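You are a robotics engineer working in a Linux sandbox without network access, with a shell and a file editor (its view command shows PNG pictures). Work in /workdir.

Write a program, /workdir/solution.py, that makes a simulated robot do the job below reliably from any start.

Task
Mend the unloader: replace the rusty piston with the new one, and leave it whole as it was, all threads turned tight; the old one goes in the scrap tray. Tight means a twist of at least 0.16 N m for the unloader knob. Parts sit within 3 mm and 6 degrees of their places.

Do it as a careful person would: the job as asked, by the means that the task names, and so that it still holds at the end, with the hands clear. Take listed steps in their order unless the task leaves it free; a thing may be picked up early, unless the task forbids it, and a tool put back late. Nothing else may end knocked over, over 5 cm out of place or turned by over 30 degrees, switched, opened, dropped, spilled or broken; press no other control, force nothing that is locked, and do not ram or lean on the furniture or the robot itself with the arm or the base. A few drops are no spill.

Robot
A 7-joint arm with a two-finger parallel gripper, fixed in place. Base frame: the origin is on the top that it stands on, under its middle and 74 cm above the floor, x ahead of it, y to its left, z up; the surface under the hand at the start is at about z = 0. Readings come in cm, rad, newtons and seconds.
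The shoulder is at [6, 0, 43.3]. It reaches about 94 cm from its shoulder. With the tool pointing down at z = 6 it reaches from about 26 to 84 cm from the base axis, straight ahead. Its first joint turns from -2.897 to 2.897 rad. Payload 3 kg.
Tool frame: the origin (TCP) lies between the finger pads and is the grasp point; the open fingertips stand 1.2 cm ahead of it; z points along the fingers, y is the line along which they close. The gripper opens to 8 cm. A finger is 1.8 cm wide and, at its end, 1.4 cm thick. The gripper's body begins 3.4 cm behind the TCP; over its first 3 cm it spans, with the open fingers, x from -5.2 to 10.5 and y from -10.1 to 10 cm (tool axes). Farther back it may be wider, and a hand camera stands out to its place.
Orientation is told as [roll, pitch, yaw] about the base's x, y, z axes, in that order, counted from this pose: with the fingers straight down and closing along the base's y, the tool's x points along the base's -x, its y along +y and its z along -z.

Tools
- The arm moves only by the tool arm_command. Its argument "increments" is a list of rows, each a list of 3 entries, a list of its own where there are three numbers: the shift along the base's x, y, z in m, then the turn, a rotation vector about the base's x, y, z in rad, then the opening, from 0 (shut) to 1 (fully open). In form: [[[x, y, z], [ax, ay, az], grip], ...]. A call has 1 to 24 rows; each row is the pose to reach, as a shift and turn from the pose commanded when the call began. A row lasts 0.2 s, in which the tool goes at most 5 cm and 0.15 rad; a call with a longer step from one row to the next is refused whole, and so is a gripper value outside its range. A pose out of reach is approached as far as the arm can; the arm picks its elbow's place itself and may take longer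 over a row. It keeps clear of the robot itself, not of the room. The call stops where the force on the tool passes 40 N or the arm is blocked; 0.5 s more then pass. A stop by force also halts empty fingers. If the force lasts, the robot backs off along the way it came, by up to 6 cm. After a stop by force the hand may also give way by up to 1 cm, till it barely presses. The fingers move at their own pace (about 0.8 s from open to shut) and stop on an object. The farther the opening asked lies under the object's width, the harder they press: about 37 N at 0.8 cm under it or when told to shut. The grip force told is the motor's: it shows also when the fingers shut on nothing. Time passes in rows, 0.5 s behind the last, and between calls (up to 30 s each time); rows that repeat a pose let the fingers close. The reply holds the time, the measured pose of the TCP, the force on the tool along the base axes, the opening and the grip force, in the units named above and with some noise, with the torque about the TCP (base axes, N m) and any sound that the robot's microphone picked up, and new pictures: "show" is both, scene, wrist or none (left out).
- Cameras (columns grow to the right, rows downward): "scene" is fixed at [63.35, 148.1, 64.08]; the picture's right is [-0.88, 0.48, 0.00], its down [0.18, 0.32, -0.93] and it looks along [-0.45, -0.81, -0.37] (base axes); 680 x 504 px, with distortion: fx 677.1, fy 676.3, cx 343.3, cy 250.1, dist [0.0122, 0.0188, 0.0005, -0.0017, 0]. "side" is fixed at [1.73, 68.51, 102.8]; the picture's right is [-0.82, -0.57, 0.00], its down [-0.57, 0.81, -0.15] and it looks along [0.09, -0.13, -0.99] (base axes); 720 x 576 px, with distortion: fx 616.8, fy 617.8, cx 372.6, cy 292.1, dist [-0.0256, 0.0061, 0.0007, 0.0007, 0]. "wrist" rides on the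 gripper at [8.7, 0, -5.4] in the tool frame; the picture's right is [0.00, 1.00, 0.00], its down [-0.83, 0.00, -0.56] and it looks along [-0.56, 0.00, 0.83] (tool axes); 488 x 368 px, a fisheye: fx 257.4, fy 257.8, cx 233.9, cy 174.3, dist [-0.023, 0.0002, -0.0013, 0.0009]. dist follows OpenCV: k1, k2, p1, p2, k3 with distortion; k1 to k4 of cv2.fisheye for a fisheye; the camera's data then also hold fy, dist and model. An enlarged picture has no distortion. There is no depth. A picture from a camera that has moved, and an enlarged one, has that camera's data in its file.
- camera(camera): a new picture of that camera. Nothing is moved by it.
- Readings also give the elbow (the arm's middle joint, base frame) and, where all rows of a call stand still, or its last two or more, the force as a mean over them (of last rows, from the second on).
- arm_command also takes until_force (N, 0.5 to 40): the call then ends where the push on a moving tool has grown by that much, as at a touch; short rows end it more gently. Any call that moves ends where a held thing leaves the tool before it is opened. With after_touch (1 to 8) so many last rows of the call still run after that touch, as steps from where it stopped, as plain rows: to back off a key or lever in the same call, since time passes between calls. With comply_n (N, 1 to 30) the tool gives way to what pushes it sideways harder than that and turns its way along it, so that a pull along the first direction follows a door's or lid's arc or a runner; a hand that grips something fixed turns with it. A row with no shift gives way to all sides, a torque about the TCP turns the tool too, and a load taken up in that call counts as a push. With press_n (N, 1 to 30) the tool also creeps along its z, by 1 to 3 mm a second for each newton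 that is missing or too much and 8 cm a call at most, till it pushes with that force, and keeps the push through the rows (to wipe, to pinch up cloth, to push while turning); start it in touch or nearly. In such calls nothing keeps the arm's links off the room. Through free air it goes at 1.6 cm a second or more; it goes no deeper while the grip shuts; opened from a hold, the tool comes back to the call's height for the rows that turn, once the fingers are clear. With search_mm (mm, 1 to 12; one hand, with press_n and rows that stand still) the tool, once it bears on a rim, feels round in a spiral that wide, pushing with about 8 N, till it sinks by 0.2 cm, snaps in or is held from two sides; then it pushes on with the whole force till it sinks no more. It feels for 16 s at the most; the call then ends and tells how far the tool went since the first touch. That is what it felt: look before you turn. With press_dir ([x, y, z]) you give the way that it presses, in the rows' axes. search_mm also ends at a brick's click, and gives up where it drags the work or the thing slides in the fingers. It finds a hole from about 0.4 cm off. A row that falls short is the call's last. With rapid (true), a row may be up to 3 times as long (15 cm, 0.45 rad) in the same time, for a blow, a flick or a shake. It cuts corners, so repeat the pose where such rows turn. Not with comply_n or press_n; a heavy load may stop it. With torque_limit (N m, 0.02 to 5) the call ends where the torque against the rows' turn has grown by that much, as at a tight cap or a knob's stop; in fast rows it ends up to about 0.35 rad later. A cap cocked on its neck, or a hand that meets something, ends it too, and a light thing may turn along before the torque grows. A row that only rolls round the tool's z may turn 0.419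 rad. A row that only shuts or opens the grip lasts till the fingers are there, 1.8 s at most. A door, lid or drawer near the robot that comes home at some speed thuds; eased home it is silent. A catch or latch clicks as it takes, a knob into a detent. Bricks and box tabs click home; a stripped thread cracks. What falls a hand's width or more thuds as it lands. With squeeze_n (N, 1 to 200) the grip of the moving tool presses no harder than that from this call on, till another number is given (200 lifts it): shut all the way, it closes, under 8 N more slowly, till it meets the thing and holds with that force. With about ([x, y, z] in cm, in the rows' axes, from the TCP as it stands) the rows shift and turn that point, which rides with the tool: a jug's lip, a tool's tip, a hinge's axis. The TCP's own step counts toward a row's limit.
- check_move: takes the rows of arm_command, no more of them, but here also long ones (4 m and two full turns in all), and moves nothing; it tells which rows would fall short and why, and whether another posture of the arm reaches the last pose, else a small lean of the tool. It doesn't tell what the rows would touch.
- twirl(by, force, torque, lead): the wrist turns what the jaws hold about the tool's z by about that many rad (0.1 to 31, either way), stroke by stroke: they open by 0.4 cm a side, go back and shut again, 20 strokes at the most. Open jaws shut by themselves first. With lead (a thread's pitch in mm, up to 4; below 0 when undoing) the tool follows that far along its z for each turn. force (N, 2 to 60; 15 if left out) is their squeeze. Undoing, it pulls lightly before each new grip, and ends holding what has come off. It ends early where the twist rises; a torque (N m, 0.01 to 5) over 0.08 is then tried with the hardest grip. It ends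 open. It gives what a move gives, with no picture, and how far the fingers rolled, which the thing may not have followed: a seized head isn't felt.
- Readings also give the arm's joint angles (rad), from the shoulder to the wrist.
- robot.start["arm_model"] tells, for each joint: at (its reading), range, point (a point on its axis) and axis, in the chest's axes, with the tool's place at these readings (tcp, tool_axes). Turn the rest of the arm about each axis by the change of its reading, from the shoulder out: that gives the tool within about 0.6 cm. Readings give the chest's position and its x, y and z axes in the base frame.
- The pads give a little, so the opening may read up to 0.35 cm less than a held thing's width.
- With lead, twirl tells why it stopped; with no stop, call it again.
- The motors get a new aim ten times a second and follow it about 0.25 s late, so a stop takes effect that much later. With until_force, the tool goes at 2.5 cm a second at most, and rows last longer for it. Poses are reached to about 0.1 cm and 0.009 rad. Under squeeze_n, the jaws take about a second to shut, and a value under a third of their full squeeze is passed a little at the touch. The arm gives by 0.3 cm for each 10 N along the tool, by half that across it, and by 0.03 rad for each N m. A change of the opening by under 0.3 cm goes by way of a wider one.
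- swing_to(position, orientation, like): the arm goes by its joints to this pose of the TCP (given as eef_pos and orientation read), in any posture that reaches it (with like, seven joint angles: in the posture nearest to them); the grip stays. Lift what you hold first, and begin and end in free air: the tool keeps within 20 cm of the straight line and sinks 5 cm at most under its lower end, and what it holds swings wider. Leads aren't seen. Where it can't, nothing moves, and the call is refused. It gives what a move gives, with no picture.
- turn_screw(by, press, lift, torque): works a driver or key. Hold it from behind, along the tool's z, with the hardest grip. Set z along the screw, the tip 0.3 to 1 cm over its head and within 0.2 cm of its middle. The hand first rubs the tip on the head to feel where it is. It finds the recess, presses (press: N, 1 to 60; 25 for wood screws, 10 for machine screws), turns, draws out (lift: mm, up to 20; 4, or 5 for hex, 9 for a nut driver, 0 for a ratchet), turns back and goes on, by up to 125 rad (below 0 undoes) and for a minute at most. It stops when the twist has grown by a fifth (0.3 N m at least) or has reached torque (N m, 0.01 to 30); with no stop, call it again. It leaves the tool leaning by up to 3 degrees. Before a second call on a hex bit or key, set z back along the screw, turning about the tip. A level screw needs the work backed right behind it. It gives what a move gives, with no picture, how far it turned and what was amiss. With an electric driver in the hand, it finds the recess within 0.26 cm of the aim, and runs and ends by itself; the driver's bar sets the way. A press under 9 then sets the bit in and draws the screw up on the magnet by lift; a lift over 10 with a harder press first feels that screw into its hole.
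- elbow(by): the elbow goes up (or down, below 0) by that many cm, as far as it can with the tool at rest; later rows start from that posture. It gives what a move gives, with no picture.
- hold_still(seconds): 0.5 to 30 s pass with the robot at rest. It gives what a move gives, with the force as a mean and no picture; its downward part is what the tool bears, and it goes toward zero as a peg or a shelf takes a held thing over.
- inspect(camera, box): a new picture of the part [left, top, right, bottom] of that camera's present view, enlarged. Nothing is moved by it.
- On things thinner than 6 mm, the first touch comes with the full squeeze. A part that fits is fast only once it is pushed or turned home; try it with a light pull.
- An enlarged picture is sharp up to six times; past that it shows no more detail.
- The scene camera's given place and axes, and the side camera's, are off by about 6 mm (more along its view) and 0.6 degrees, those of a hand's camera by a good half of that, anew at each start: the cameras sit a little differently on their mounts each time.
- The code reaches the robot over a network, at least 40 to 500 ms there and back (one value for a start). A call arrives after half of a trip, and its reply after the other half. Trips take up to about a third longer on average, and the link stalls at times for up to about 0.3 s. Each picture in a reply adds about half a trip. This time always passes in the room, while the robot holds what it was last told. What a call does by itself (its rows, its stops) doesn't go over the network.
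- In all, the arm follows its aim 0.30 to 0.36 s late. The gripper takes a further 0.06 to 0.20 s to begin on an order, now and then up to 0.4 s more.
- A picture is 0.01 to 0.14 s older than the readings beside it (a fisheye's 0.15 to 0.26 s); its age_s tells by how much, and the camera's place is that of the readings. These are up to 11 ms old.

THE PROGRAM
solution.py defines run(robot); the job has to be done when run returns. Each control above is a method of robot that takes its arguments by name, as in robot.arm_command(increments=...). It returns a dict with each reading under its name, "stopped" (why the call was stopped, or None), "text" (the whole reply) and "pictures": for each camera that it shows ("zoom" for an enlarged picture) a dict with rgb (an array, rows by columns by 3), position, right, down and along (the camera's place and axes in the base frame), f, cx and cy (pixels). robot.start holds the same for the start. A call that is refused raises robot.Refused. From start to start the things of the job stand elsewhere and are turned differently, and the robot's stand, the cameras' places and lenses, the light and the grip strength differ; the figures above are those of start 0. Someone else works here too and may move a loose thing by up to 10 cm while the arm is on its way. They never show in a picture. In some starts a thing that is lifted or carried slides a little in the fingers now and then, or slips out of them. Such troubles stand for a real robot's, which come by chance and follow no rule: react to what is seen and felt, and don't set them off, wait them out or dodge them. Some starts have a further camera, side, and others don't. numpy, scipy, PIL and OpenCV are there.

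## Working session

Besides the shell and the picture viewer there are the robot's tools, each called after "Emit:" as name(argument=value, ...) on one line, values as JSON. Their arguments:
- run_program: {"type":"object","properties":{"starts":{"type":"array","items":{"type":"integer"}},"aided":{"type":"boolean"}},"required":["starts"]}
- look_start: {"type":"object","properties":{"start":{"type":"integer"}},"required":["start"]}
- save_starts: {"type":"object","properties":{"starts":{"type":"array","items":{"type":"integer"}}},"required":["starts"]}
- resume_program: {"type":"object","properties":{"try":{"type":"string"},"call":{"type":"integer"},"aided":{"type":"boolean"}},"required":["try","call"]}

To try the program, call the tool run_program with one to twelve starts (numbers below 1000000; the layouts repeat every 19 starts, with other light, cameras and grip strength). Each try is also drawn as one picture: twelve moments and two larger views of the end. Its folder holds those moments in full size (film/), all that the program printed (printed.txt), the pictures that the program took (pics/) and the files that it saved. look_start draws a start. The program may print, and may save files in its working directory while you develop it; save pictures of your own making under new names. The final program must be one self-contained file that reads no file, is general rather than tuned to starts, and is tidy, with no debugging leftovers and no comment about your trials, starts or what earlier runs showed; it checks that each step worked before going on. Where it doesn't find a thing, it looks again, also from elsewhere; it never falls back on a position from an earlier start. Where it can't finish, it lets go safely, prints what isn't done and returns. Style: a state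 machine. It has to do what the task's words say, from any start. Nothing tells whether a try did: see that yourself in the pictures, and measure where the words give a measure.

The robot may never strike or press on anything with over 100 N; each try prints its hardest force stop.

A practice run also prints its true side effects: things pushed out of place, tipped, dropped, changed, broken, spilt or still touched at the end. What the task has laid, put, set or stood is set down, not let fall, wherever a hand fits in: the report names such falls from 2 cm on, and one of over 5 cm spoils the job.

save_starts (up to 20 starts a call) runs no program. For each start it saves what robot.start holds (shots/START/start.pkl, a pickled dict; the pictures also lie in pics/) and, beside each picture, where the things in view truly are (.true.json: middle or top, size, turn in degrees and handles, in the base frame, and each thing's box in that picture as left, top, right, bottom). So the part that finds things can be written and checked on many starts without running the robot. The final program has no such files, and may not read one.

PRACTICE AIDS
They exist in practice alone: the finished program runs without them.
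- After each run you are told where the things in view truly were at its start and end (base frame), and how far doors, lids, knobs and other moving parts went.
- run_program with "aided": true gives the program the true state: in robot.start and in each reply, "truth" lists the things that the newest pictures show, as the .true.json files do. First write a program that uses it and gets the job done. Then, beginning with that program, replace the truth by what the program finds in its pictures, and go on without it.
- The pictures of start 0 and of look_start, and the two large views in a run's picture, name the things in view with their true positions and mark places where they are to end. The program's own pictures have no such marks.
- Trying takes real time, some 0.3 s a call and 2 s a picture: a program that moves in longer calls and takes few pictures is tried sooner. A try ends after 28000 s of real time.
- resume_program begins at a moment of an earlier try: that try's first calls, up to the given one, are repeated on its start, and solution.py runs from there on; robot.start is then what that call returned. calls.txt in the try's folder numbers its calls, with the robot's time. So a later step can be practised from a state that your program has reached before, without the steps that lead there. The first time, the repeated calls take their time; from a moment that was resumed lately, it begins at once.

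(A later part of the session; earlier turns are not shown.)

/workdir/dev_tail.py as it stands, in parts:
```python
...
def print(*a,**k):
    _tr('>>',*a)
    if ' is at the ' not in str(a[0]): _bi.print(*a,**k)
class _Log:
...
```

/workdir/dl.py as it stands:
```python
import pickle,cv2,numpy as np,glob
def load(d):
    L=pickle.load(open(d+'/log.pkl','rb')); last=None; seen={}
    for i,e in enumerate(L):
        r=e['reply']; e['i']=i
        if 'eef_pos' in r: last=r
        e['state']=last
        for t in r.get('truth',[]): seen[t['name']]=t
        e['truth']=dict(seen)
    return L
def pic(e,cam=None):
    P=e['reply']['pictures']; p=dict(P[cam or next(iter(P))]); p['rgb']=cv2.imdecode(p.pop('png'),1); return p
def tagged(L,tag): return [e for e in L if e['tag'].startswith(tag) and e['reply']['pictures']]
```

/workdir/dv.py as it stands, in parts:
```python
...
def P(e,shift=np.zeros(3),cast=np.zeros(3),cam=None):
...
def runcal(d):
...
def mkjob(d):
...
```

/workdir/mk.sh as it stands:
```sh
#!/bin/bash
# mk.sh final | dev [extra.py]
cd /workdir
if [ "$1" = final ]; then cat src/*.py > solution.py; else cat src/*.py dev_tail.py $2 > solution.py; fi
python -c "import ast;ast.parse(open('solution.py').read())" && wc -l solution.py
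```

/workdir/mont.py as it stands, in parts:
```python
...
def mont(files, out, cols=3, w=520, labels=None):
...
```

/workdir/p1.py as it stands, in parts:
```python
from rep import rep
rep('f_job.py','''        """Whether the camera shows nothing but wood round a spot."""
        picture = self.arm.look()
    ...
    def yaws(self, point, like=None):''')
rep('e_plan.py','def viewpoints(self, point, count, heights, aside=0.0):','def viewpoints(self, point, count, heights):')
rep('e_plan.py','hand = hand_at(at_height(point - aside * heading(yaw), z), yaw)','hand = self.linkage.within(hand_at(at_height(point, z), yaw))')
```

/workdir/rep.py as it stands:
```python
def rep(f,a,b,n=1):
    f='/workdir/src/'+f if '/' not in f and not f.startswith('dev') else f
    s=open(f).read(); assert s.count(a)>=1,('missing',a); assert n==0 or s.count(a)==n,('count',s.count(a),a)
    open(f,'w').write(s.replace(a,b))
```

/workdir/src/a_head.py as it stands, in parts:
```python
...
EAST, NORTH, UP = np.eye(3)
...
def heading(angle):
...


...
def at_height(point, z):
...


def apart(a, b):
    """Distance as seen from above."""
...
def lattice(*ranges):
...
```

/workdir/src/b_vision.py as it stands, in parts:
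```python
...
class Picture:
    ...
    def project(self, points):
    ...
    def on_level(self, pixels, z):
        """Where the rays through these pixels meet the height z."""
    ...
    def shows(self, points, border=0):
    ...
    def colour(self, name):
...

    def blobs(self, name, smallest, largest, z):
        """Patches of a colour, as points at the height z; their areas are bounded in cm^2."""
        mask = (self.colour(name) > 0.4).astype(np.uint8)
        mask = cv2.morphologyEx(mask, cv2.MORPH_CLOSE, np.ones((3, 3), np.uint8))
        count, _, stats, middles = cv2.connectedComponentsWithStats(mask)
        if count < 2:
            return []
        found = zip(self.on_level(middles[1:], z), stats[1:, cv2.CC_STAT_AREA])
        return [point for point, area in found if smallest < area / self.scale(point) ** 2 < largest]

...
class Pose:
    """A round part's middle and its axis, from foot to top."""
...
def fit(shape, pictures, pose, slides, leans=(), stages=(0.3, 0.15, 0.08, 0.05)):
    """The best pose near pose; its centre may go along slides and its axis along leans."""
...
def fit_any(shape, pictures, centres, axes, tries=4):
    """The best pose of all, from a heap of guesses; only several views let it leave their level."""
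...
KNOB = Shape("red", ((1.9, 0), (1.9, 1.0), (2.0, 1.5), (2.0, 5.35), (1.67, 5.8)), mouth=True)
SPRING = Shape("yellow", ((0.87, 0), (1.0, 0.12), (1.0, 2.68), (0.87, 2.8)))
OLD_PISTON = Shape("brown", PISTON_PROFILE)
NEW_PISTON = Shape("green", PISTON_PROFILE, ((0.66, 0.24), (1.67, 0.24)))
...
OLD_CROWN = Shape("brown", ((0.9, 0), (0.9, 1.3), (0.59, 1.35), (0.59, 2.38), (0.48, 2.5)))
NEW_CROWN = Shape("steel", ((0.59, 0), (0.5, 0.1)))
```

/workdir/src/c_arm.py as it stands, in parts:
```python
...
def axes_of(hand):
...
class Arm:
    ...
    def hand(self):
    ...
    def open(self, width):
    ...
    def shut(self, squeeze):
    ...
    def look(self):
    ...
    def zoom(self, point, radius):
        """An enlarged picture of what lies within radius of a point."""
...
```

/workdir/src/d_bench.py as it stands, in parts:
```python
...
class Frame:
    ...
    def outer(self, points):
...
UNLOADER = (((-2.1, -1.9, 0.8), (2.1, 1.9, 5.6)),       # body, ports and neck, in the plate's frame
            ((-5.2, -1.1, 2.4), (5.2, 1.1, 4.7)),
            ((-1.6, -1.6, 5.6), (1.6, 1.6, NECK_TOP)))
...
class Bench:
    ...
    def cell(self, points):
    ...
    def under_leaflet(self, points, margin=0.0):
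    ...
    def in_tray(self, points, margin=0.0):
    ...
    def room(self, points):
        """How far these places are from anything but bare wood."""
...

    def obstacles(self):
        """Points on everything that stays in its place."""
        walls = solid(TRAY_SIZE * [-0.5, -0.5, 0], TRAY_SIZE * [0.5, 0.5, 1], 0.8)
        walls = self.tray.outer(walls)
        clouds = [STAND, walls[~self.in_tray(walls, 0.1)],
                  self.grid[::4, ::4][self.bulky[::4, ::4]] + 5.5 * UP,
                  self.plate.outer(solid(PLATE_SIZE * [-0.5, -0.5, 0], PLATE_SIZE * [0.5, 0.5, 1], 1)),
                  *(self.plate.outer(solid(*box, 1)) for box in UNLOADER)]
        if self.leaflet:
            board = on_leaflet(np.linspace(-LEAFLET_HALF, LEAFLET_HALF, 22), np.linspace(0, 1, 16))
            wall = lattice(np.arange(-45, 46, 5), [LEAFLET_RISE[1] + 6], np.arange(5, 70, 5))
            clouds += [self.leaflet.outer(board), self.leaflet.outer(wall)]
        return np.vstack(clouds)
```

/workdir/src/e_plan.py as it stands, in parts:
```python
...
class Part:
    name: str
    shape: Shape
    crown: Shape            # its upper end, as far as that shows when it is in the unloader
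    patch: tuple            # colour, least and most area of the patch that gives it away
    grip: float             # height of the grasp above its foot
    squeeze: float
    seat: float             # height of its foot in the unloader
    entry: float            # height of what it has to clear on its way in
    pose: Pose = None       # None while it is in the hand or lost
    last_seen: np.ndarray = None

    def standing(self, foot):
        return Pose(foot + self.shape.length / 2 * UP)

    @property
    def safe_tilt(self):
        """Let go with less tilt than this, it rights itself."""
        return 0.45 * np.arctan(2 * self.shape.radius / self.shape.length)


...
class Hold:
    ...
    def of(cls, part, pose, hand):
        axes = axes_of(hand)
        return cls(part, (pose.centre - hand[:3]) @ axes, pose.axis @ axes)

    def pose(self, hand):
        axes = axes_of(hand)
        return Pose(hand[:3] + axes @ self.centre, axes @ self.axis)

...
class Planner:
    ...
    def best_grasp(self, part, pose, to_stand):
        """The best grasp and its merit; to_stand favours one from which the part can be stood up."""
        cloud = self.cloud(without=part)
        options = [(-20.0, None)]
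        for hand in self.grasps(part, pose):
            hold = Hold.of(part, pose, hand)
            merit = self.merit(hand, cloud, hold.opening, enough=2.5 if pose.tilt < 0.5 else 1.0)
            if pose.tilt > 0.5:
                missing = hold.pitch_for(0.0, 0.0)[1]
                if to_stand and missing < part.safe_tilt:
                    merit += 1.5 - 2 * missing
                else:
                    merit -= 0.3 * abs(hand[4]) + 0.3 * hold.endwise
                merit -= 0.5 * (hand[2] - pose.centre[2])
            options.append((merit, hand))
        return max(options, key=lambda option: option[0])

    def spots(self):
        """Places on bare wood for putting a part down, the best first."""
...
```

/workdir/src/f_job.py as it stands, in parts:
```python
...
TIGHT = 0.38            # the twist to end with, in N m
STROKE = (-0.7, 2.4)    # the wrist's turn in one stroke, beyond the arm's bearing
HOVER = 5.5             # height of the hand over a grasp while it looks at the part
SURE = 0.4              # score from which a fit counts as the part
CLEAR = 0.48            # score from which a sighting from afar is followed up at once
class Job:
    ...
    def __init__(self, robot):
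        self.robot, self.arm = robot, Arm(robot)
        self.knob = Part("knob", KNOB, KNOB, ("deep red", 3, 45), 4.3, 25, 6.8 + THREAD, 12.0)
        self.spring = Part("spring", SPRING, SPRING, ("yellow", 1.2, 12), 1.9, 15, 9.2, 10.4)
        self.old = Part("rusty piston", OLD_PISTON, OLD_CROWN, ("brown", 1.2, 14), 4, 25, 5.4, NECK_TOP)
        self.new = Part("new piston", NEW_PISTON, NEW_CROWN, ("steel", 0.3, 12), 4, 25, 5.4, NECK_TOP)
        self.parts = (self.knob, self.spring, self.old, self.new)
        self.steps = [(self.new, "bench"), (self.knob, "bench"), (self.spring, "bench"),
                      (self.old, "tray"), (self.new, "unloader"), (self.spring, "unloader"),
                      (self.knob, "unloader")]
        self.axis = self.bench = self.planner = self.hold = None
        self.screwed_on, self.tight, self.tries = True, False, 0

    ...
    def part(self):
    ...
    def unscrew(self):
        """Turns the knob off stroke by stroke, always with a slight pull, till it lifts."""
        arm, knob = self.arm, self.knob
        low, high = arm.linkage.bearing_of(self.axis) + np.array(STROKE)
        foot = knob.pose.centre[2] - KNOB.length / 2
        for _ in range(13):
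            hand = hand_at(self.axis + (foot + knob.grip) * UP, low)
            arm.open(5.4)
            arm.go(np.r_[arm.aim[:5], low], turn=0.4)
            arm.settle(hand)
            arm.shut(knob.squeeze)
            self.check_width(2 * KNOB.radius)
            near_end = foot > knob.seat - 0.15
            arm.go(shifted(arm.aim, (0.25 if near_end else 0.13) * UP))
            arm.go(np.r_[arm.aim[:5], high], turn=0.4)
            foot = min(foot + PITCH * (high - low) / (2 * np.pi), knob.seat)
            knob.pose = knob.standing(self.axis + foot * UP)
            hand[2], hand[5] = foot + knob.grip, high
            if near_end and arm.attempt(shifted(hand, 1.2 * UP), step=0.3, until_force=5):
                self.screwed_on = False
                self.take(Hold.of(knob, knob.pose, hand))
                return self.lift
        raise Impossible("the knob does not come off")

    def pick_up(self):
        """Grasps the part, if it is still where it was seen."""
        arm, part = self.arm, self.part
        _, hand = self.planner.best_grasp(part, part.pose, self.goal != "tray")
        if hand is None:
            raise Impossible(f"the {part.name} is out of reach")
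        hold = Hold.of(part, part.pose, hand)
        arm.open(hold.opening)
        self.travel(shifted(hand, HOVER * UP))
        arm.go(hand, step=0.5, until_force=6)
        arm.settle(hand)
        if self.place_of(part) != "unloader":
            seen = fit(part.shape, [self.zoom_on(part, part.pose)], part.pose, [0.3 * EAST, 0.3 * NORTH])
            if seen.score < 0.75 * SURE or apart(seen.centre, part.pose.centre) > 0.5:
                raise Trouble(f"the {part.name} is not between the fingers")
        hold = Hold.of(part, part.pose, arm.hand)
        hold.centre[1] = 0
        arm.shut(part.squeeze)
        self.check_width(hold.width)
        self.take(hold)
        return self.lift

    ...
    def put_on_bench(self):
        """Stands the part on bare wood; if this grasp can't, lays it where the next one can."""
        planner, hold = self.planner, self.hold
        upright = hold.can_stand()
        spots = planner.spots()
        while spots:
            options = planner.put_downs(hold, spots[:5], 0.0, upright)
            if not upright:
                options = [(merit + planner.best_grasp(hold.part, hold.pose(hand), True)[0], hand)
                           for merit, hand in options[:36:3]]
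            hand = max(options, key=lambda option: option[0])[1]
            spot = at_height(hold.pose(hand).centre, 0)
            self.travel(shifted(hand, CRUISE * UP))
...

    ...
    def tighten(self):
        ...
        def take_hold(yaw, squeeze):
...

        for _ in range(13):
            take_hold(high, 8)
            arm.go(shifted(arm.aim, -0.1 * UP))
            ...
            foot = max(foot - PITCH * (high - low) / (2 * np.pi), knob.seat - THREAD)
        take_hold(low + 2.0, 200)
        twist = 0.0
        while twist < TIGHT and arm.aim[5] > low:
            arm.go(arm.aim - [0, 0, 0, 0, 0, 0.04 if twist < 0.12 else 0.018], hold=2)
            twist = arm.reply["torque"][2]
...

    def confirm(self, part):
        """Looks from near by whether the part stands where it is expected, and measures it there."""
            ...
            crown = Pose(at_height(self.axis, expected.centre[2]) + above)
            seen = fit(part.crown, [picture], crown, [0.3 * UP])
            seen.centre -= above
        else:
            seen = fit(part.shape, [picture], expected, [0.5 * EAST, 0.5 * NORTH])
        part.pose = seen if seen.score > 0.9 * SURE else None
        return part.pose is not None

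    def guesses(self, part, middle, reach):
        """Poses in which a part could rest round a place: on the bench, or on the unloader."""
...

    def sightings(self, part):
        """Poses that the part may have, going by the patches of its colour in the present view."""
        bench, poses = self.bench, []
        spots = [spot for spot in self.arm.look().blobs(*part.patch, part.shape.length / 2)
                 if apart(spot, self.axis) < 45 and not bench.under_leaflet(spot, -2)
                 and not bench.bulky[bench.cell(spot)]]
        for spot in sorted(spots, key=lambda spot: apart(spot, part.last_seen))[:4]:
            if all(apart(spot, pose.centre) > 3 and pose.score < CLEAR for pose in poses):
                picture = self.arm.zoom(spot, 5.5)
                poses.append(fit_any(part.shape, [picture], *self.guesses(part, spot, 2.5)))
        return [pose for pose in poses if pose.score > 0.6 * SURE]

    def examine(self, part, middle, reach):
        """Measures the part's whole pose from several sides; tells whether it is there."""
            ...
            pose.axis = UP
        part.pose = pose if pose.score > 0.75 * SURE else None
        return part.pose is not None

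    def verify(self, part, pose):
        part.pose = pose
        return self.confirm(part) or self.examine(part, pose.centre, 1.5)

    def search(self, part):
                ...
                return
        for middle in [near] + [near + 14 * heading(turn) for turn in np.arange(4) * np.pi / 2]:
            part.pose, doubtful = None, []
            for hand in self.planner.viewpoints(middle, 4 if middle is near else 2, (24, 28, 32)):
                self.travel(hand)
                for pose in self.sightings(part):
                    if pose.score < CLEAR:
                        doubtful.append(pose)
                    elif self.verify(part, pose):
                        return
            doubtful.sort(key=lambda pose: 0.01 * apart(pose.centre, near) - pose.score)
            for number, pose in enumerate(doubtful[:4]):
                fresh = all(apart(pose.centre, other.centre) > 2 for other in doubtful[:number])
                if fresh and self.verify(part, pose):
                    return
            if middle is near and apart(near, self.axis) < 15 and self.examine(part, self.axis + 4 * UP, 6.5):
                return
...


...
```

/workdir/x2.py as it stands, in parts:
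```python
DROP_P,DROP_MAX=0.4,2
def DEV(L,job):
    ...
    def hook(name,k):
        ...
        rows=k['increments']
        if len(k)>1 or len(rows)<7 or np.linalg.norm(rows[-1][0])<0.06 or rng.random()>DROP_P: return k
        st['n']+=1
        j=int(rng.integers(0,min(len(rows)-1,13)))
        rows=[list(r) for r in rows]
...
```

View /workdir/v/m.png

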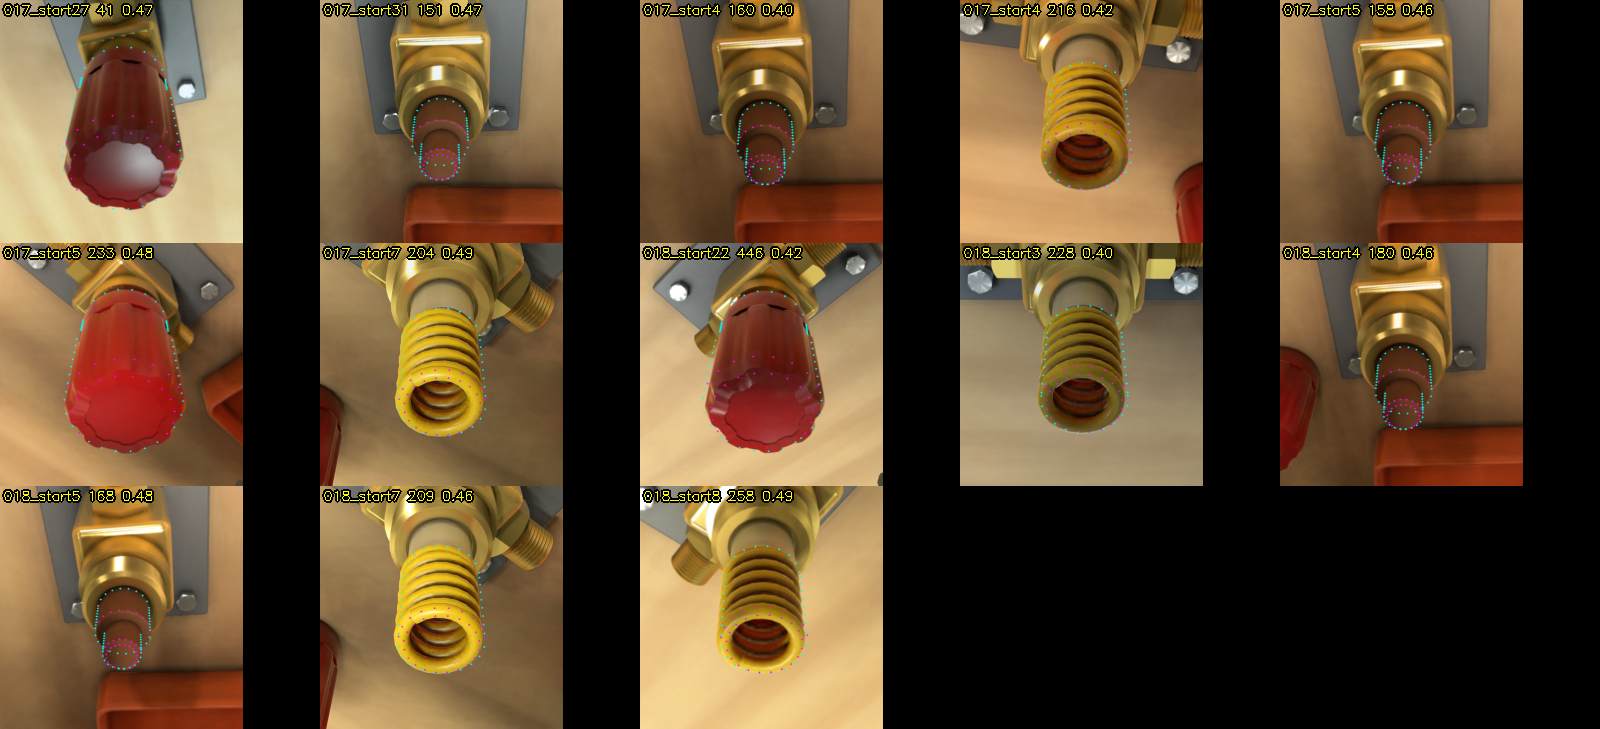

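```bash
cd /workdir && cat > p2.py <<'E'
from rep import rep
# seat fit may slide sideways; stricter on the bench
rep('f_job.py','''            seen = fit(part.crown, [picture], crown, [0.3 * UP])
            seen.centre -= above
        else:
            seen = fit(part.shape, [picture], expected, [0.5 * EAST, 0.5 * NORTH])
        part.pose = seen if seen.score > 0.9 * SURE else None
''','''            seen = fit(part.crown, [picture], crown, [0.3 * UP, 0.06 * picture.tool[:, 1]])
            seen.centre -= above
        else:
            seen = fit(part.shape, [picture], expected, [0.5 * EAST, 0.5 * NORTH])
        part.pose = seen if seen.score > self.least_score(seen) else None
''')
rep('f_job.py','''        part.pose = pose if pose.score > 0.75 * SURE else None
''','''        part.pose = pose if pose.score > self.least_score(pose) else None
''')
rep('f_job.py','''    def confirm(self, part):''','''    def least_score(self, pose):
        """At the unloader and in the tray a part may be half hidden; elsewhere look-alikes lie about."""
        return 0.85 * SURE if apart(pose.centre, self.axis) < 8 or self.bench.in_tray(pose.centre) else CLEAR

    def confirm(self, part):''')
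# one firm grip for all parts
rep('f_job.py','''("deep red", 3, 45), 4.3, 25, 6.8''','''("deep red", 3, 45), 4.3, 6.8''')
rep('f_job.py','''("yellow", 1.2, 12), 1.9, 15, 9.2''','''("yellow", 1.0, 12), 1.9, 9.2''')
rep('f_job.py','''("brown", 1.2, 14), 4, 25, 5.4''','''("brown", 1.2, 14), 4.0, 5.4''')
rep('f_job.py','''("steel", 0.3, 12), 4, 25, 5.4''','''("steel", 0.3, 12), 4.0, 5.4''')
rep('e_plan.py','''    squeeze: float
''','')
rep('f_job.py','arm.shut(knob.squeeze)','arm.shut(FIRM)')
rep('f_job.py','arm.shut(part.squeeze)','arm.shut(FIRM)')
rep('f_job.py','take_hold(high, 8)','take_hold(high, LIGHT)')
rep('f_job.py','take_hold(low + 2.0, 200)','take_hold(low + 2.0, FIRM)')
rep('f_job.py','''STROKE = (''','''LIGHT, FIRM = 8, 200    # limits of the grip, in N
STROKE = (''')
# standing up
rep('e_plan.py','return 0.45 * np.arctan','return 0.6 * np.arctan')
rep('e_plan.py','''        axes = axes_of(hand)
        return cls(part, (pose.centre - hand[:3]) @ axes, pose.axis @ axes)
''','''        axes = axes_of(hand)
        axis = pose.axis @ axes
        if part.shape is SPRING and axis[2] > 0:        # either end of it may be the top
            axis = -axis
        return cls(part, (pose.centre - hand[:3]) @ axes, axis)
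''')
rep('e_plan.py','if to_stand and missing < part.safe_tilt:','if to_stand and missing < part.safe_tilt - 0.03:')
rep('f_job.py','''        spots = planner.spots()
''','''        spots = [spot for spot in planner.spots() if upright or apart(spot, hold.part.last_seen) > 3]
''')
E
python p2.py && cat > t31.py <<'E'
from dv import *
import collections
S=collections.defaultdict(list)
for d in [f for n in sys.argv[1:] for f in sorted(glob.glob('runs/%s*'%n))]:
    L,cast,shift,axis=runcal(d)
    for e in tagged(L,'confirm'):
        n=e['tag'][8:]; sh,cr,seat,tn={'knob':(KNOB,KNOB,7.1,'unloader knob'),'spring':(SPRING,SPRING,9.2,'unloader spring'),'rusty piston':(OLD_PISTON,OLD_CROWN,5.4,n),'new piston':(NEW_PISTON,NEW_CROWN,5.4,n)}[n]
        h=np.array(e['state']['eef_pos'])
        if apart(h,axis)>1.5 or h[2]<13 or tn not in e['truth']: continue
        t=np.array(e['truth'][tn]['centre']); there=apart(t,axis)<0.5 and t[2]>7
        p=P(e,shift,cast); crown=Pose(axis+(seat+sh.length-cr.length/2)*UP)
        if n=='knob': crown.centre[2]=t[2] if there else 10.3
        a=fit(cr,[p],crown,[0.3*UP]); b=fit(cr,[p],crown,[0.3*UP,0.06*p.tool[:,1]])
        S[n,bool(there)].append((round(b.score,2),round(a.score,2),round(float(apart(b.centre,axis)),2),d[5:],e['i']))
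for k in sorted(S): print(k,len(S[k]),sorted(S[k],reverse=not k[1])[:6])
E
python t31.py 017 018
```

```text
('knob', True) 43 [(0.4, 0.36, 0.04, '018_start8', 41), (0.41, 0.33, 0.05, '017_start8', 41), (0.56, 0.55, 0.01, '018_start6', 482), (0.57, 0.55, 0.02, '017_start4', 49), (0.57, 0.55, 0.03, '018_start6', 35), (0.57, 0.56, 0.01, '018_start4', 47)]
('new piston', False) 5 [(0.23, 0.12, 0.15, '017_start27', 248), (0.21, 0.19, 0.07, '017_start27', 212), (0.18, 0.15, 0.06, '018_start5', 216), (0.16, 0.15, 0.03, '017_start27', 189), (0.14, 0.14, 0.0, '018_start22', 189)]
('new piston', True) 19 [(0.55, 0.55, 0.0, '017_start4', 197), (0.58, 0.52, 0.05, '018_start4', 215), (0.58, 0.54, 0.04, '018_start8', 237), (0.6, 0.6, 0.0, '018_start6', 238), (0.62, 0.62, 0.01, '018_start1', 234), (0.64, 0.64, 0.0, '018_start3', 210)]
('rusty piston', True) 21 [(0.49, 0.5, 0.01, '018_start5', 182), (0.5, 0.51, 0.0, '018_start2', 179), (0.51, 0.5, 0.01, '017_start12', 153), (0.51, 0.5, 0.02, '018_start6', 201), (0.52, 0.38, 0.05, '017_start4', 160), (0.52, 0.51, 0.01, '018_start7', 153)]
('spring', False) 1 [(0.08, 0.08, 0.02, '018_start2', 234)]
('spring', True) 42 [(0.7, 0.67, 0.02, '018_start4', 160), (0.71, 0.58, 0.05, '017_start31', 209), (0.71, 0.7, 0.01, '018_start6', 133), (0.72, 0.67, 0.03, '017_start5', 139), (0.72, 0.68, 0.02, '017_start12', 217), (0.72, 0.69, 0.02, '018_start1', 256)]
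```

```bash
cd /workdir && cat > p3.py <<'E'
from rep import rep
rep('b_vision.py','''    def blobs(self, name, smallest, largest, z):
        """Patches of a colour, as points at the height z; their areas are bounded in cm^2."""
        mask = (self.colour(name) > 0.4).astype(np.uint8)
''','''    def blobs(self, name, smallest, largest, z, within=1):
        """Patches of a colour, as points at the height z; their areas are bounded in cm^2."""
        mask = (self.colour(name) * within > 0.4).astype(np.uint8)
''')
rep('d_bench.py','''    def obstacles(self):''','''    def bare_in(self, picture):
        """A mask of the pixels in which the map has nothing but wood."""
        width, height = picture.size
        ground = picture.on_level(lattice(np.arange(height), np.arange(width))[:, ::-1], 0)
        mask = (self.room(ground) > 0.9).reshape(height, width).astype(np.uint8)
        for box in UNLOADER:
            corners = picture.project(self.plate.outer(lattice(*zip(*box)) * 1.1))
            cv2.fillConvexPoly(mask, cv2.convexHull(corners.astype(np.int32)), 0)
        return mask

    def obstacles(self):''')
rep('f_job.py','''    def sightings(self, part):
        """Poses that the part may have, going by the patches of its colour in the present view."""
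        bench, poses = self.bench, []
        spots = [spot for spot in self.arm.look().blobs(*part.patch, part.shape.length / 2)
                 if apart(spot, self.axis) < 45 and not bench.under_leaflet(spot, -2)
                 and not bench.bulky[bench.cell(spot)]]
        for spot in sorted(spots, key=lambda spot: apart(spot, part.last_seen))[:4]:
            if all(apart(spot, pose.centre) > 3 and pose.score < CLEAR for pose in poses):
                picture = self.arm.zoom(spot, 5.5)
                poses.append(fit_any(part.shape, [picture], *self.guesses(part, spot, 2.5)))
        return [pose for pose in poses if pose.score > 0.6 * SURE]
''','''    def patches(self, part, picture):
        """Places with the part's colour: first those on what was bare wood, then the others."""
        bench, chosen = self.bench, []
        for within in (bench.bare_in(picture), 1):
            spots = [spot for spot in picture.blobs(*part.patch, part.shape.length / 2, within)
                     if apart(spot, self.axis) < 45 and not bench.under_leaflet(spot, -2)
                     and not bench.bulky[bench.cell(spot)]
                     and all(apart(spot, other) > 2 for other in chosen)]
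            chosen += sorted(spots, key=lambda spot: apart(spot, part.last_seen))[:3]
        return chosen

    def sightings(self, part, dismissed):
        """Poses that the part may have, going by the present view."""
        poses = []
        for spot in self.patches(part, self.arm.look()):
            if all(apart(spot, pose.centre) > 2.5 and pose.score < CLEAR for pose in poses):
                picture = self.arm.zoom(spot, 5.5)
                pose = fit_any(part.shape, [picture], *self.guesses(part, spot, 2.5))
                if all(apart(pose.centre, place) > 1.5 for place in dismissed):
                    poses.append(pose)
        return [pose for pose in poses if pose.score > 0.6 * SURE]
''')
rep('f_job.py','''    def verify(self, part, pose):
        part.pose = pose
        return self.confirm(part) or self.examine(part, pose.centre, 1.5)
''','''    def verify(self, part, pose, dismissed):
        """Has a close look at a sighting, unless its place has had one."""
        if any(apart(pose.centre, place) < 1.5 for place in dismissed):
            return False
        dismissed.append(pose.centre)
        part.pose = pose
        if not (self.confirm(part) or self.examine(part, pose.centre, 1.5)):
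            part.pose = None
        return part.pose is not None
''')
rep('f_job.py','''        for middle in [near] + [near + 14 * heading(turn) for turn in np.arange(4) * np.pi / 2]:
            part.pose, doubtful = None, []
''','''        for middle in [near] + [near + 14 * heading(turn) for turn in np.arange(4) * np.pi / 2]:
            part.pose, doubtful, dismissed = None, [], []
''')
rep('f_job.py','''                for pose in self.sightings(part):
                    if pose.score < CLEAR:
                        doubtful.append(pose)
                    elif self.verify(part, pose):
                        return
''','''                for pose in self.sightings(part, dismissed):
                    if pose.score < CLEAR:
                        doubtful.append(pose)
                    elif self.verify(part, pose, dismissed):
                        return
''')
rep('f_job.py','''            for number, pose in enumerate(doubtful[:4]):
                fresh = all(apart(pose.centre, other.centre) > 2 for other in doubtful[:number])
                if fresh and self.verify(part, pose):
                    return
''','''            if any(self.verify(part, pose, dismissed) for pose in doubtful[:5]):
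                return
''')
E
python p3.py && cat > t32.py <<'E'
from dv import *
import collections
for d in [f for n in sys.argv[1:] for f in sorted(glob.glob('runs/%s*'%n))]:
    job,L=mkjob(d); out=collections.defaultdict(list)
    for e in L:
        if e['name']!='camera' or not e['tag'].startswith('sightings'): continue
        n=e['tag'][10:]; part={p.name:p for p in job.parts}[n]; tn={'knob':'unloader knob','spring':'unloader spring'}.get(n,n)
        p=P(e,job.arm.shift,job.arm.cast); t=np.array(e['truth'][tn]['centre'])
        part.last_seen=at_height(np.array(e['state']['eef_pos']),0)
        t0=time.time(); c=job.patches(part,p); dt=time.time()-t0
        r=[i for i,s in enumerate(c) if apart(s,t)<2.5]
        out[n].append('%s/%d'%(r[0] if r else ('MISS%d'%e['i'] if p.shows(t,10) else '-'),len(c)))
    print(d,{k:' '.join(v[:14]) for k,v in out.items()},'%.2f'%dt)
E
python t32.py 018 017
```

```text
runs/018_start0 {'new piston': '0/6 0/6 0/6', 'knob': '0/1', 'spring': '0/1 0/2 0/6 0/5 0/3 0/1 2/6 2/4 -/2 -/3 0/2 0/2 0/3 -/3'} 0.02
runs/018_start1 {'new piston': '1/5', 'knob': '0/1 0/1'} 0.02
runs/018_start12 {'new piston': 'MISS30/5', 'spring': '0/1 0/6 0/1', 'knob': '0/1'} 0.02
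runs/018_start2 {'new piston': '0/6 0/4', 'knob': 'MISS139/1', 'spring': '0/2 0/4'} 0.02
runs/018_start21 {'new piston': '0/6 1/4', 'knob': '0/1', 'spring': '0/5 0/5'} 0.02
runs/018_start22 {'new piston': '0/6 0/6', 'spring': '0/3 0/2 0/3 0/3 0/3 0/3 0/5'} 0.02
runs/018_start3 {'new piston': '0/6', 'spring': '1/4 0/5'} 0.02
runs/018_start4 {'new piston': '0/6 0/6 0/4', 'knob': '0/1', 'spring': '-/2 3/4 0/2 0/6 0/4'} 0.02
runs/018_start5 {'new piston': '0/6 0/6 0/2'} 0.02
runs/018_start6 {'new piston': '0/5', 'spring': '0/1 0/5 0/4 0/5 0/4 0/5 0/5 0/5 0/4 0/2'} 0.02
runs/018_start7 {'new piston': '0/6', 'rusty piston': '2/4'} 0.02
runs/018_start8 {'new piston': '0/6 MISS35/6', 'knob': 'MISS43/2 MISS46/1 0/1', 'spring': '0/3'} 0.02
runs/017_start12 {'new piston': 'MISS30/5'} 0.02
runs/017_start2 {'new piston': '0/6 0/5', 'spring': '0/4 0/4 0/5 0/6 0/4 0/3 0/4'} 0.02
runs/017_start27 {'new piston': '0/6 0/6 -/1 2/6 2/6 MISS206/6 2/5 2/6 MISS237/5 MISS243/4 -/3 -/6 MISS280/3 -/3'} 0.02
runs/017_start3 {'new piston': '0/6'} 0.02
runs/017_start31 {'new piston': '1/6'} 0.02
runs/017_start4 {'new piston': '0/6 0/6 0/6'} 0.02
runs/017_start5 {'new piston': '0/6 0/6'} 0.02
runs/017_start7 {'new piston': '0/6 0/6'} 0.02
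runs/017_start8 {'new piston': '0/6 MISS35/6', 'knob': 'MISS43/1 MISS46/1'} 0.02
```

```bash
cd /workdir && sed -n 1,22p runs/018_start8/trace.txt | cut -c1-200; cat > t33.py <<'E'
from dv import *
ims=[];lab=[]
for d,i,c in [('018_start8',41,'red'),('018_start8',43,'deep red'),('018_start8',46,'deep red'),('018_start2',139,'deep red'),('018_start12',30,'steel'),('018_start8',35,'steel')]:
    L,cast,shift,axis=runcal('runs/'+d); p=P(L[i],shift,cast)
    ims+=[p.rgb[...,::-1].copy(),cv2.cvtColor((p.colour(c)*255).astype(np.uint8),cv2.COLOR_GRAY2BGR)]; lab+=[d+' %d'%i,c]
mont(ims,'v/m.png',4,400,lab)
E
python t33.py
```

```text
[1 t0] find_unloader new piston
[5 t6] survey new piston
      K [60.07 10.96  0.  ] [-0.01 -0.38  0.12] 0.57 [60.0, 11.0, 9.7] tilt 0 yaw 180.0 [0.33, 0.72, 0.49]
[29 t46] locate new piston
      33 sightings ['[62.83  9.41  3.3 ] ax[0. 0. 1.] s0.26', '[57.04 10.78  1.7 ] ax[-0.96 -0.28  0.  ] s0.25', '[75.51 21.62  2.5 ] ax[0. 0. 1.] s0.42']
      37 sightings ['[62.63 10.75  1.7 ] ax[0.08 1.   0.  ] s0.25', '[75.41 21.71  2.5 ] ax[0. 0. 1.] s0.59']
      39 confirm True [75.2  21.52  2.5 ] ax[0. 0. 1.] s0.55 | true [75.2, 21.6, 2.5] tilt 0 yaw 90.0
>> the new piston is at the bench
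[40 t60] locate knob
      41 confirm False None | true [60.0, 11.0, 9.7] tilt 0 yaw 180.0
      44 sightings ['[64.6  10.07  2.  ] ax[0.41 0.91 0.  ] s0.48']
      47 sightings ['[60.   11.24 10.3 ] ax[0. 0. 1.] s0.70']
      49 confirm True [60.07 10.96  9.72] ax[0. 0. 1.] s0.64 | true [60.0, 11.0, 9.7] tilt 0 yaw 180.0
[50 t72] unscrew knob
[137 t203] lift knob
      hold [0.  0.  1.4] [ 0.  0. -1.] | true (array([0.19, 0.04, 1.49]), 1)
[139 t206] put_on_bench knob
>> INJECT put_on_bench knob at [60.07 19.96 18.1 ] row 2 of 9
>> put_on_bench: the part left the fingers
[140 t210] recover knob
[143 t217] locate knob
      145 sightings ['[52.61 18.34  2.  ] ax[-1.    0.09  0.  ] s0.89']
```

View /workdir/v/m.png

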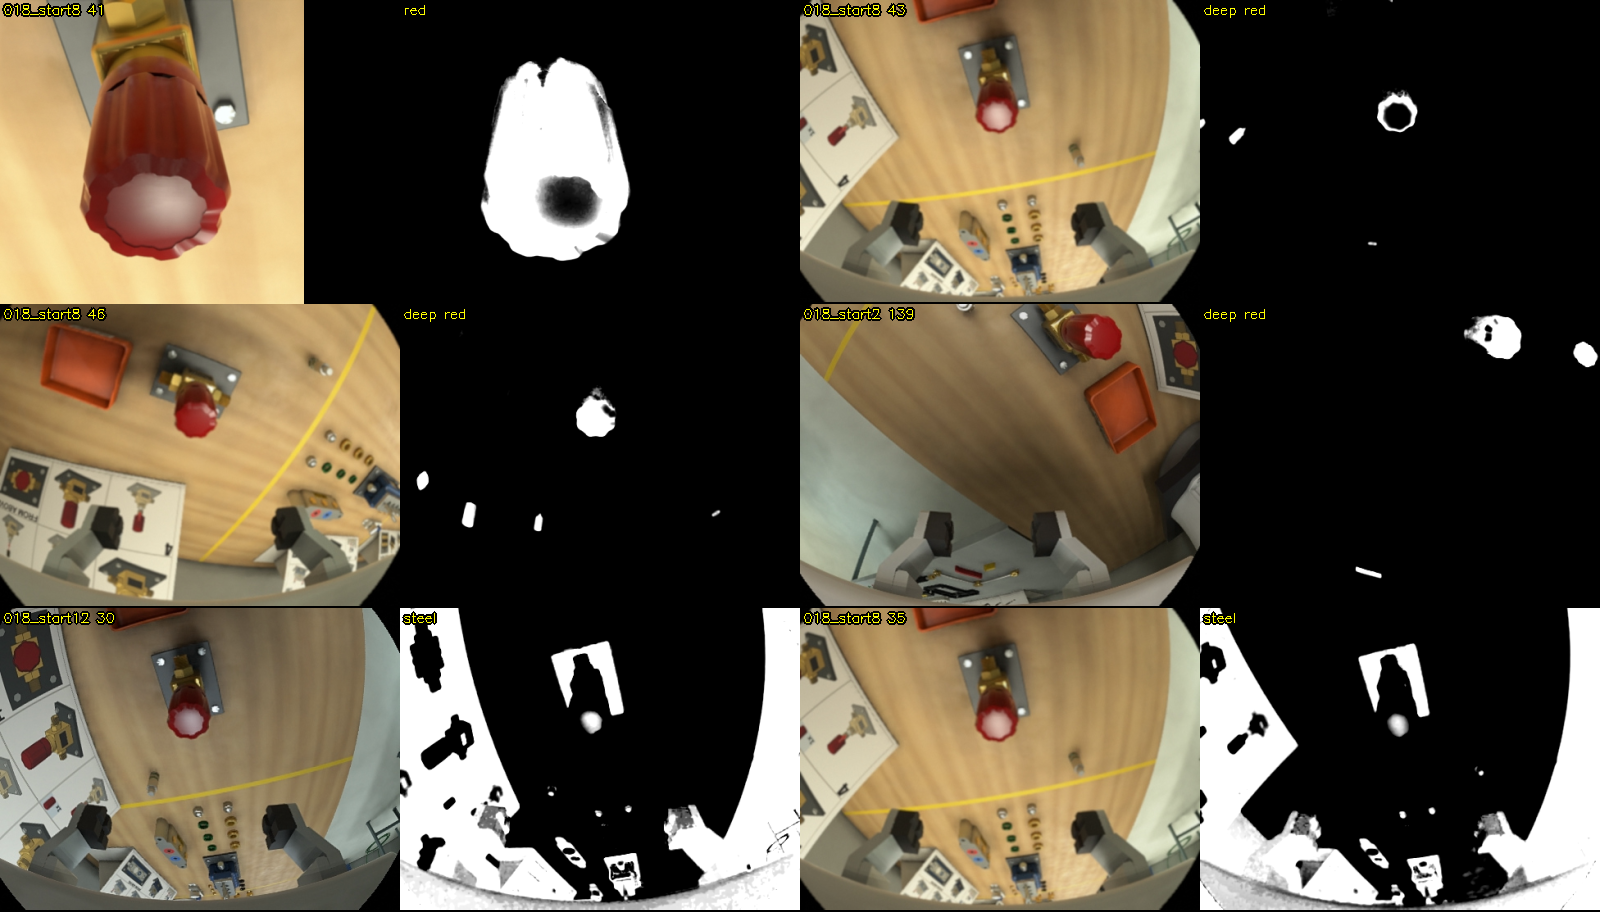

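```bash
cd /workdir && cat > t16.py <<'E'
from dl import *
import sys
for d in sorted(glob.glob(sys.argv[1]+'*')):
    L=load(d); es=[e for e in L if e['tag'].startswith('tighten') and 'eef_pos' in e['reply']]
    if not es: continue
    k=max(i for i,e in enumerate(es) if 'torque_limit' in e['args'])
    es=[e for e in es[k+1:] if e['reply']['grip_force']>3]
    y=es[0]['reply']['orientation'][2]
    print(d[5:],es[0]['reply']['grip_force'],len(es),' '.join('%s%d:%.2f'%('h' if e['name']=='hold_still' else '',round(1000*((y-e['reply']['orientation'][2]+np.pi)%(2*np.pi)-np.pi)),e['reply']['torque'][2]) for e in es[-16:]))
E
python t16.py runs/018
```

```text
018_start1 40.7 25 201:0.25 219:0.25 236:0.27 254:0.30 273:0.31 288:0.30 308:0.27 325:0.27 344:0.30 362:0.29 381:0.26 384:0.36 386:1.02 h388:1.04 h388:0.91 h390:0.98
018_start12 32.9 36 h243:0.39 h245:0.34 h247:0.33 260:0.43 h262:0.39 h264:0.31 h266:0.24 278:0.34 299:0.22 318:0.24 341:0.28 348:0.35 362:0.62 h363:0.60 h363:0.59 h365:0.56
018_start2 25.8 17 35:0.23 54:0.23 65:0.22 87:0.29 105:0.25 121:0.30 138:0.28 156:0.29 176:0.23 196:0.24 216:0.31 225:0.30 235:0.51 h235:0.58 h235:0.47 h237:0.54
018_start21 45.1 12 0:0.01 26:0.24 44:0.28 63:0.25 80:0.30 100:0.27 119:0.26 136:0.27 145:0.59 h147:0.54 h148:0.45 h150:0.32
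018_start22 42.6 39 h370:0.32 385:0.41 h386:0.43 h388:0.33 h388:0.35 404:0.38 h406:0.32 h407:0.26 h409:0.24 428:0.21 442:0.27 460:0.26 470:0.50 h472:0.42 h472:0.43 h474:0.39
018_start3 26.3 26 197:0.23 208:0.25 227:0.29 244:0.27 263:0.23 281:0.32 298:0.26 318:0.29 337:0.30 354:0.29 372:0.25 388:0.31 395:0.65 h396:0.56 h398:0.57 h398:0.48
018_start4 42.9 30 330:0.29 348:0.28 367:0.31 386:0.32 405:0.28 416:0.29 435:0.29 454:0.30 468:0.43 h468:0.36 h470:0.35 h470:0.32 475:0.68 h475:0.65 h477:0.64 h477:0.60
018_start5 36.0 19 66:0.22 85:0.27 108:0.25 119:0.24 136:0.26 155:0.27 174:0.30 192:0.29 209:0.33 227:0.31 242:0.31 265:0.29 270:0.71 h272:0.68 h274:0.62 h274:0.60
018_start6 28.1 24 152:0.26 170:0.25 188:0.24 206:0.27 224:0.28 241:0.28 257:0.35 275:0.32 299:0.34 314:0.25 332:0.29 348:0.26 359:0.49 h360:0.45 h362:0.42 h362:0.37
018_start7 28.1 23 147:0.20 155:0.25 175:0.23 194:0.25 213:0.28 229:0.30 247:0.32 264:0.28 282:0.28 298:0.28 321:0.29 339:0.34 348:0.62 h348:0.54 h350:0.54 h350:0.53
018_start8 42.9 25 201:0.24 216:0.26 234:0.24 251:0.24 269:0.26 286:0.29 302:0.29 318:0.29 340:0.31 360:0.25 377:0.27 396:0.30 407:0.49 h408:0.44 h408:0.38 h408:0.42
```

```bash
cd /workdir && python - <<'E'
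from rep import rep
rep('f_job.py','0.04 if twist < 0.12 else 0.018','0.04 if twist < 0.12 else 0.012')
s=open('x2.py').read()
s=s.replace("DROP_P,DROP_MAX=0.4,2","DROP_MAX=3\nDROP_P={'put_in_tray rusty piston':0.6,'insert new piston':0.6,'insert spring':0.3,'insert knob':0.4}")
s=s.replace("rng.random()>DROP_P","rng.random()>DROP_P.get(L.tag,0.1)")
s=s.replace("        st['n']+=1\n","        st['n']+=1; DROP_P[L.tag]=0.15\n").replace("min(len(rows)-1,13)","min(len(rows)-3,13)")
open('x2.py','w').write(s)
s=open('dev_tail.py').read()
s=s.replace("if ' is at the ' not in str(a[0]): _bi.print(*a,**k)","if ' is at the ' not in str(a[0]) and not str(a[0]).startswith(('INJECT','done')) and 'left the fingers' not in str(a[0]): _bi.print(*a,**k)")
open('dev_tail.py','w').write(s)
E
./mk.sh dev x2.py
```

```text
1661 solution.py
```

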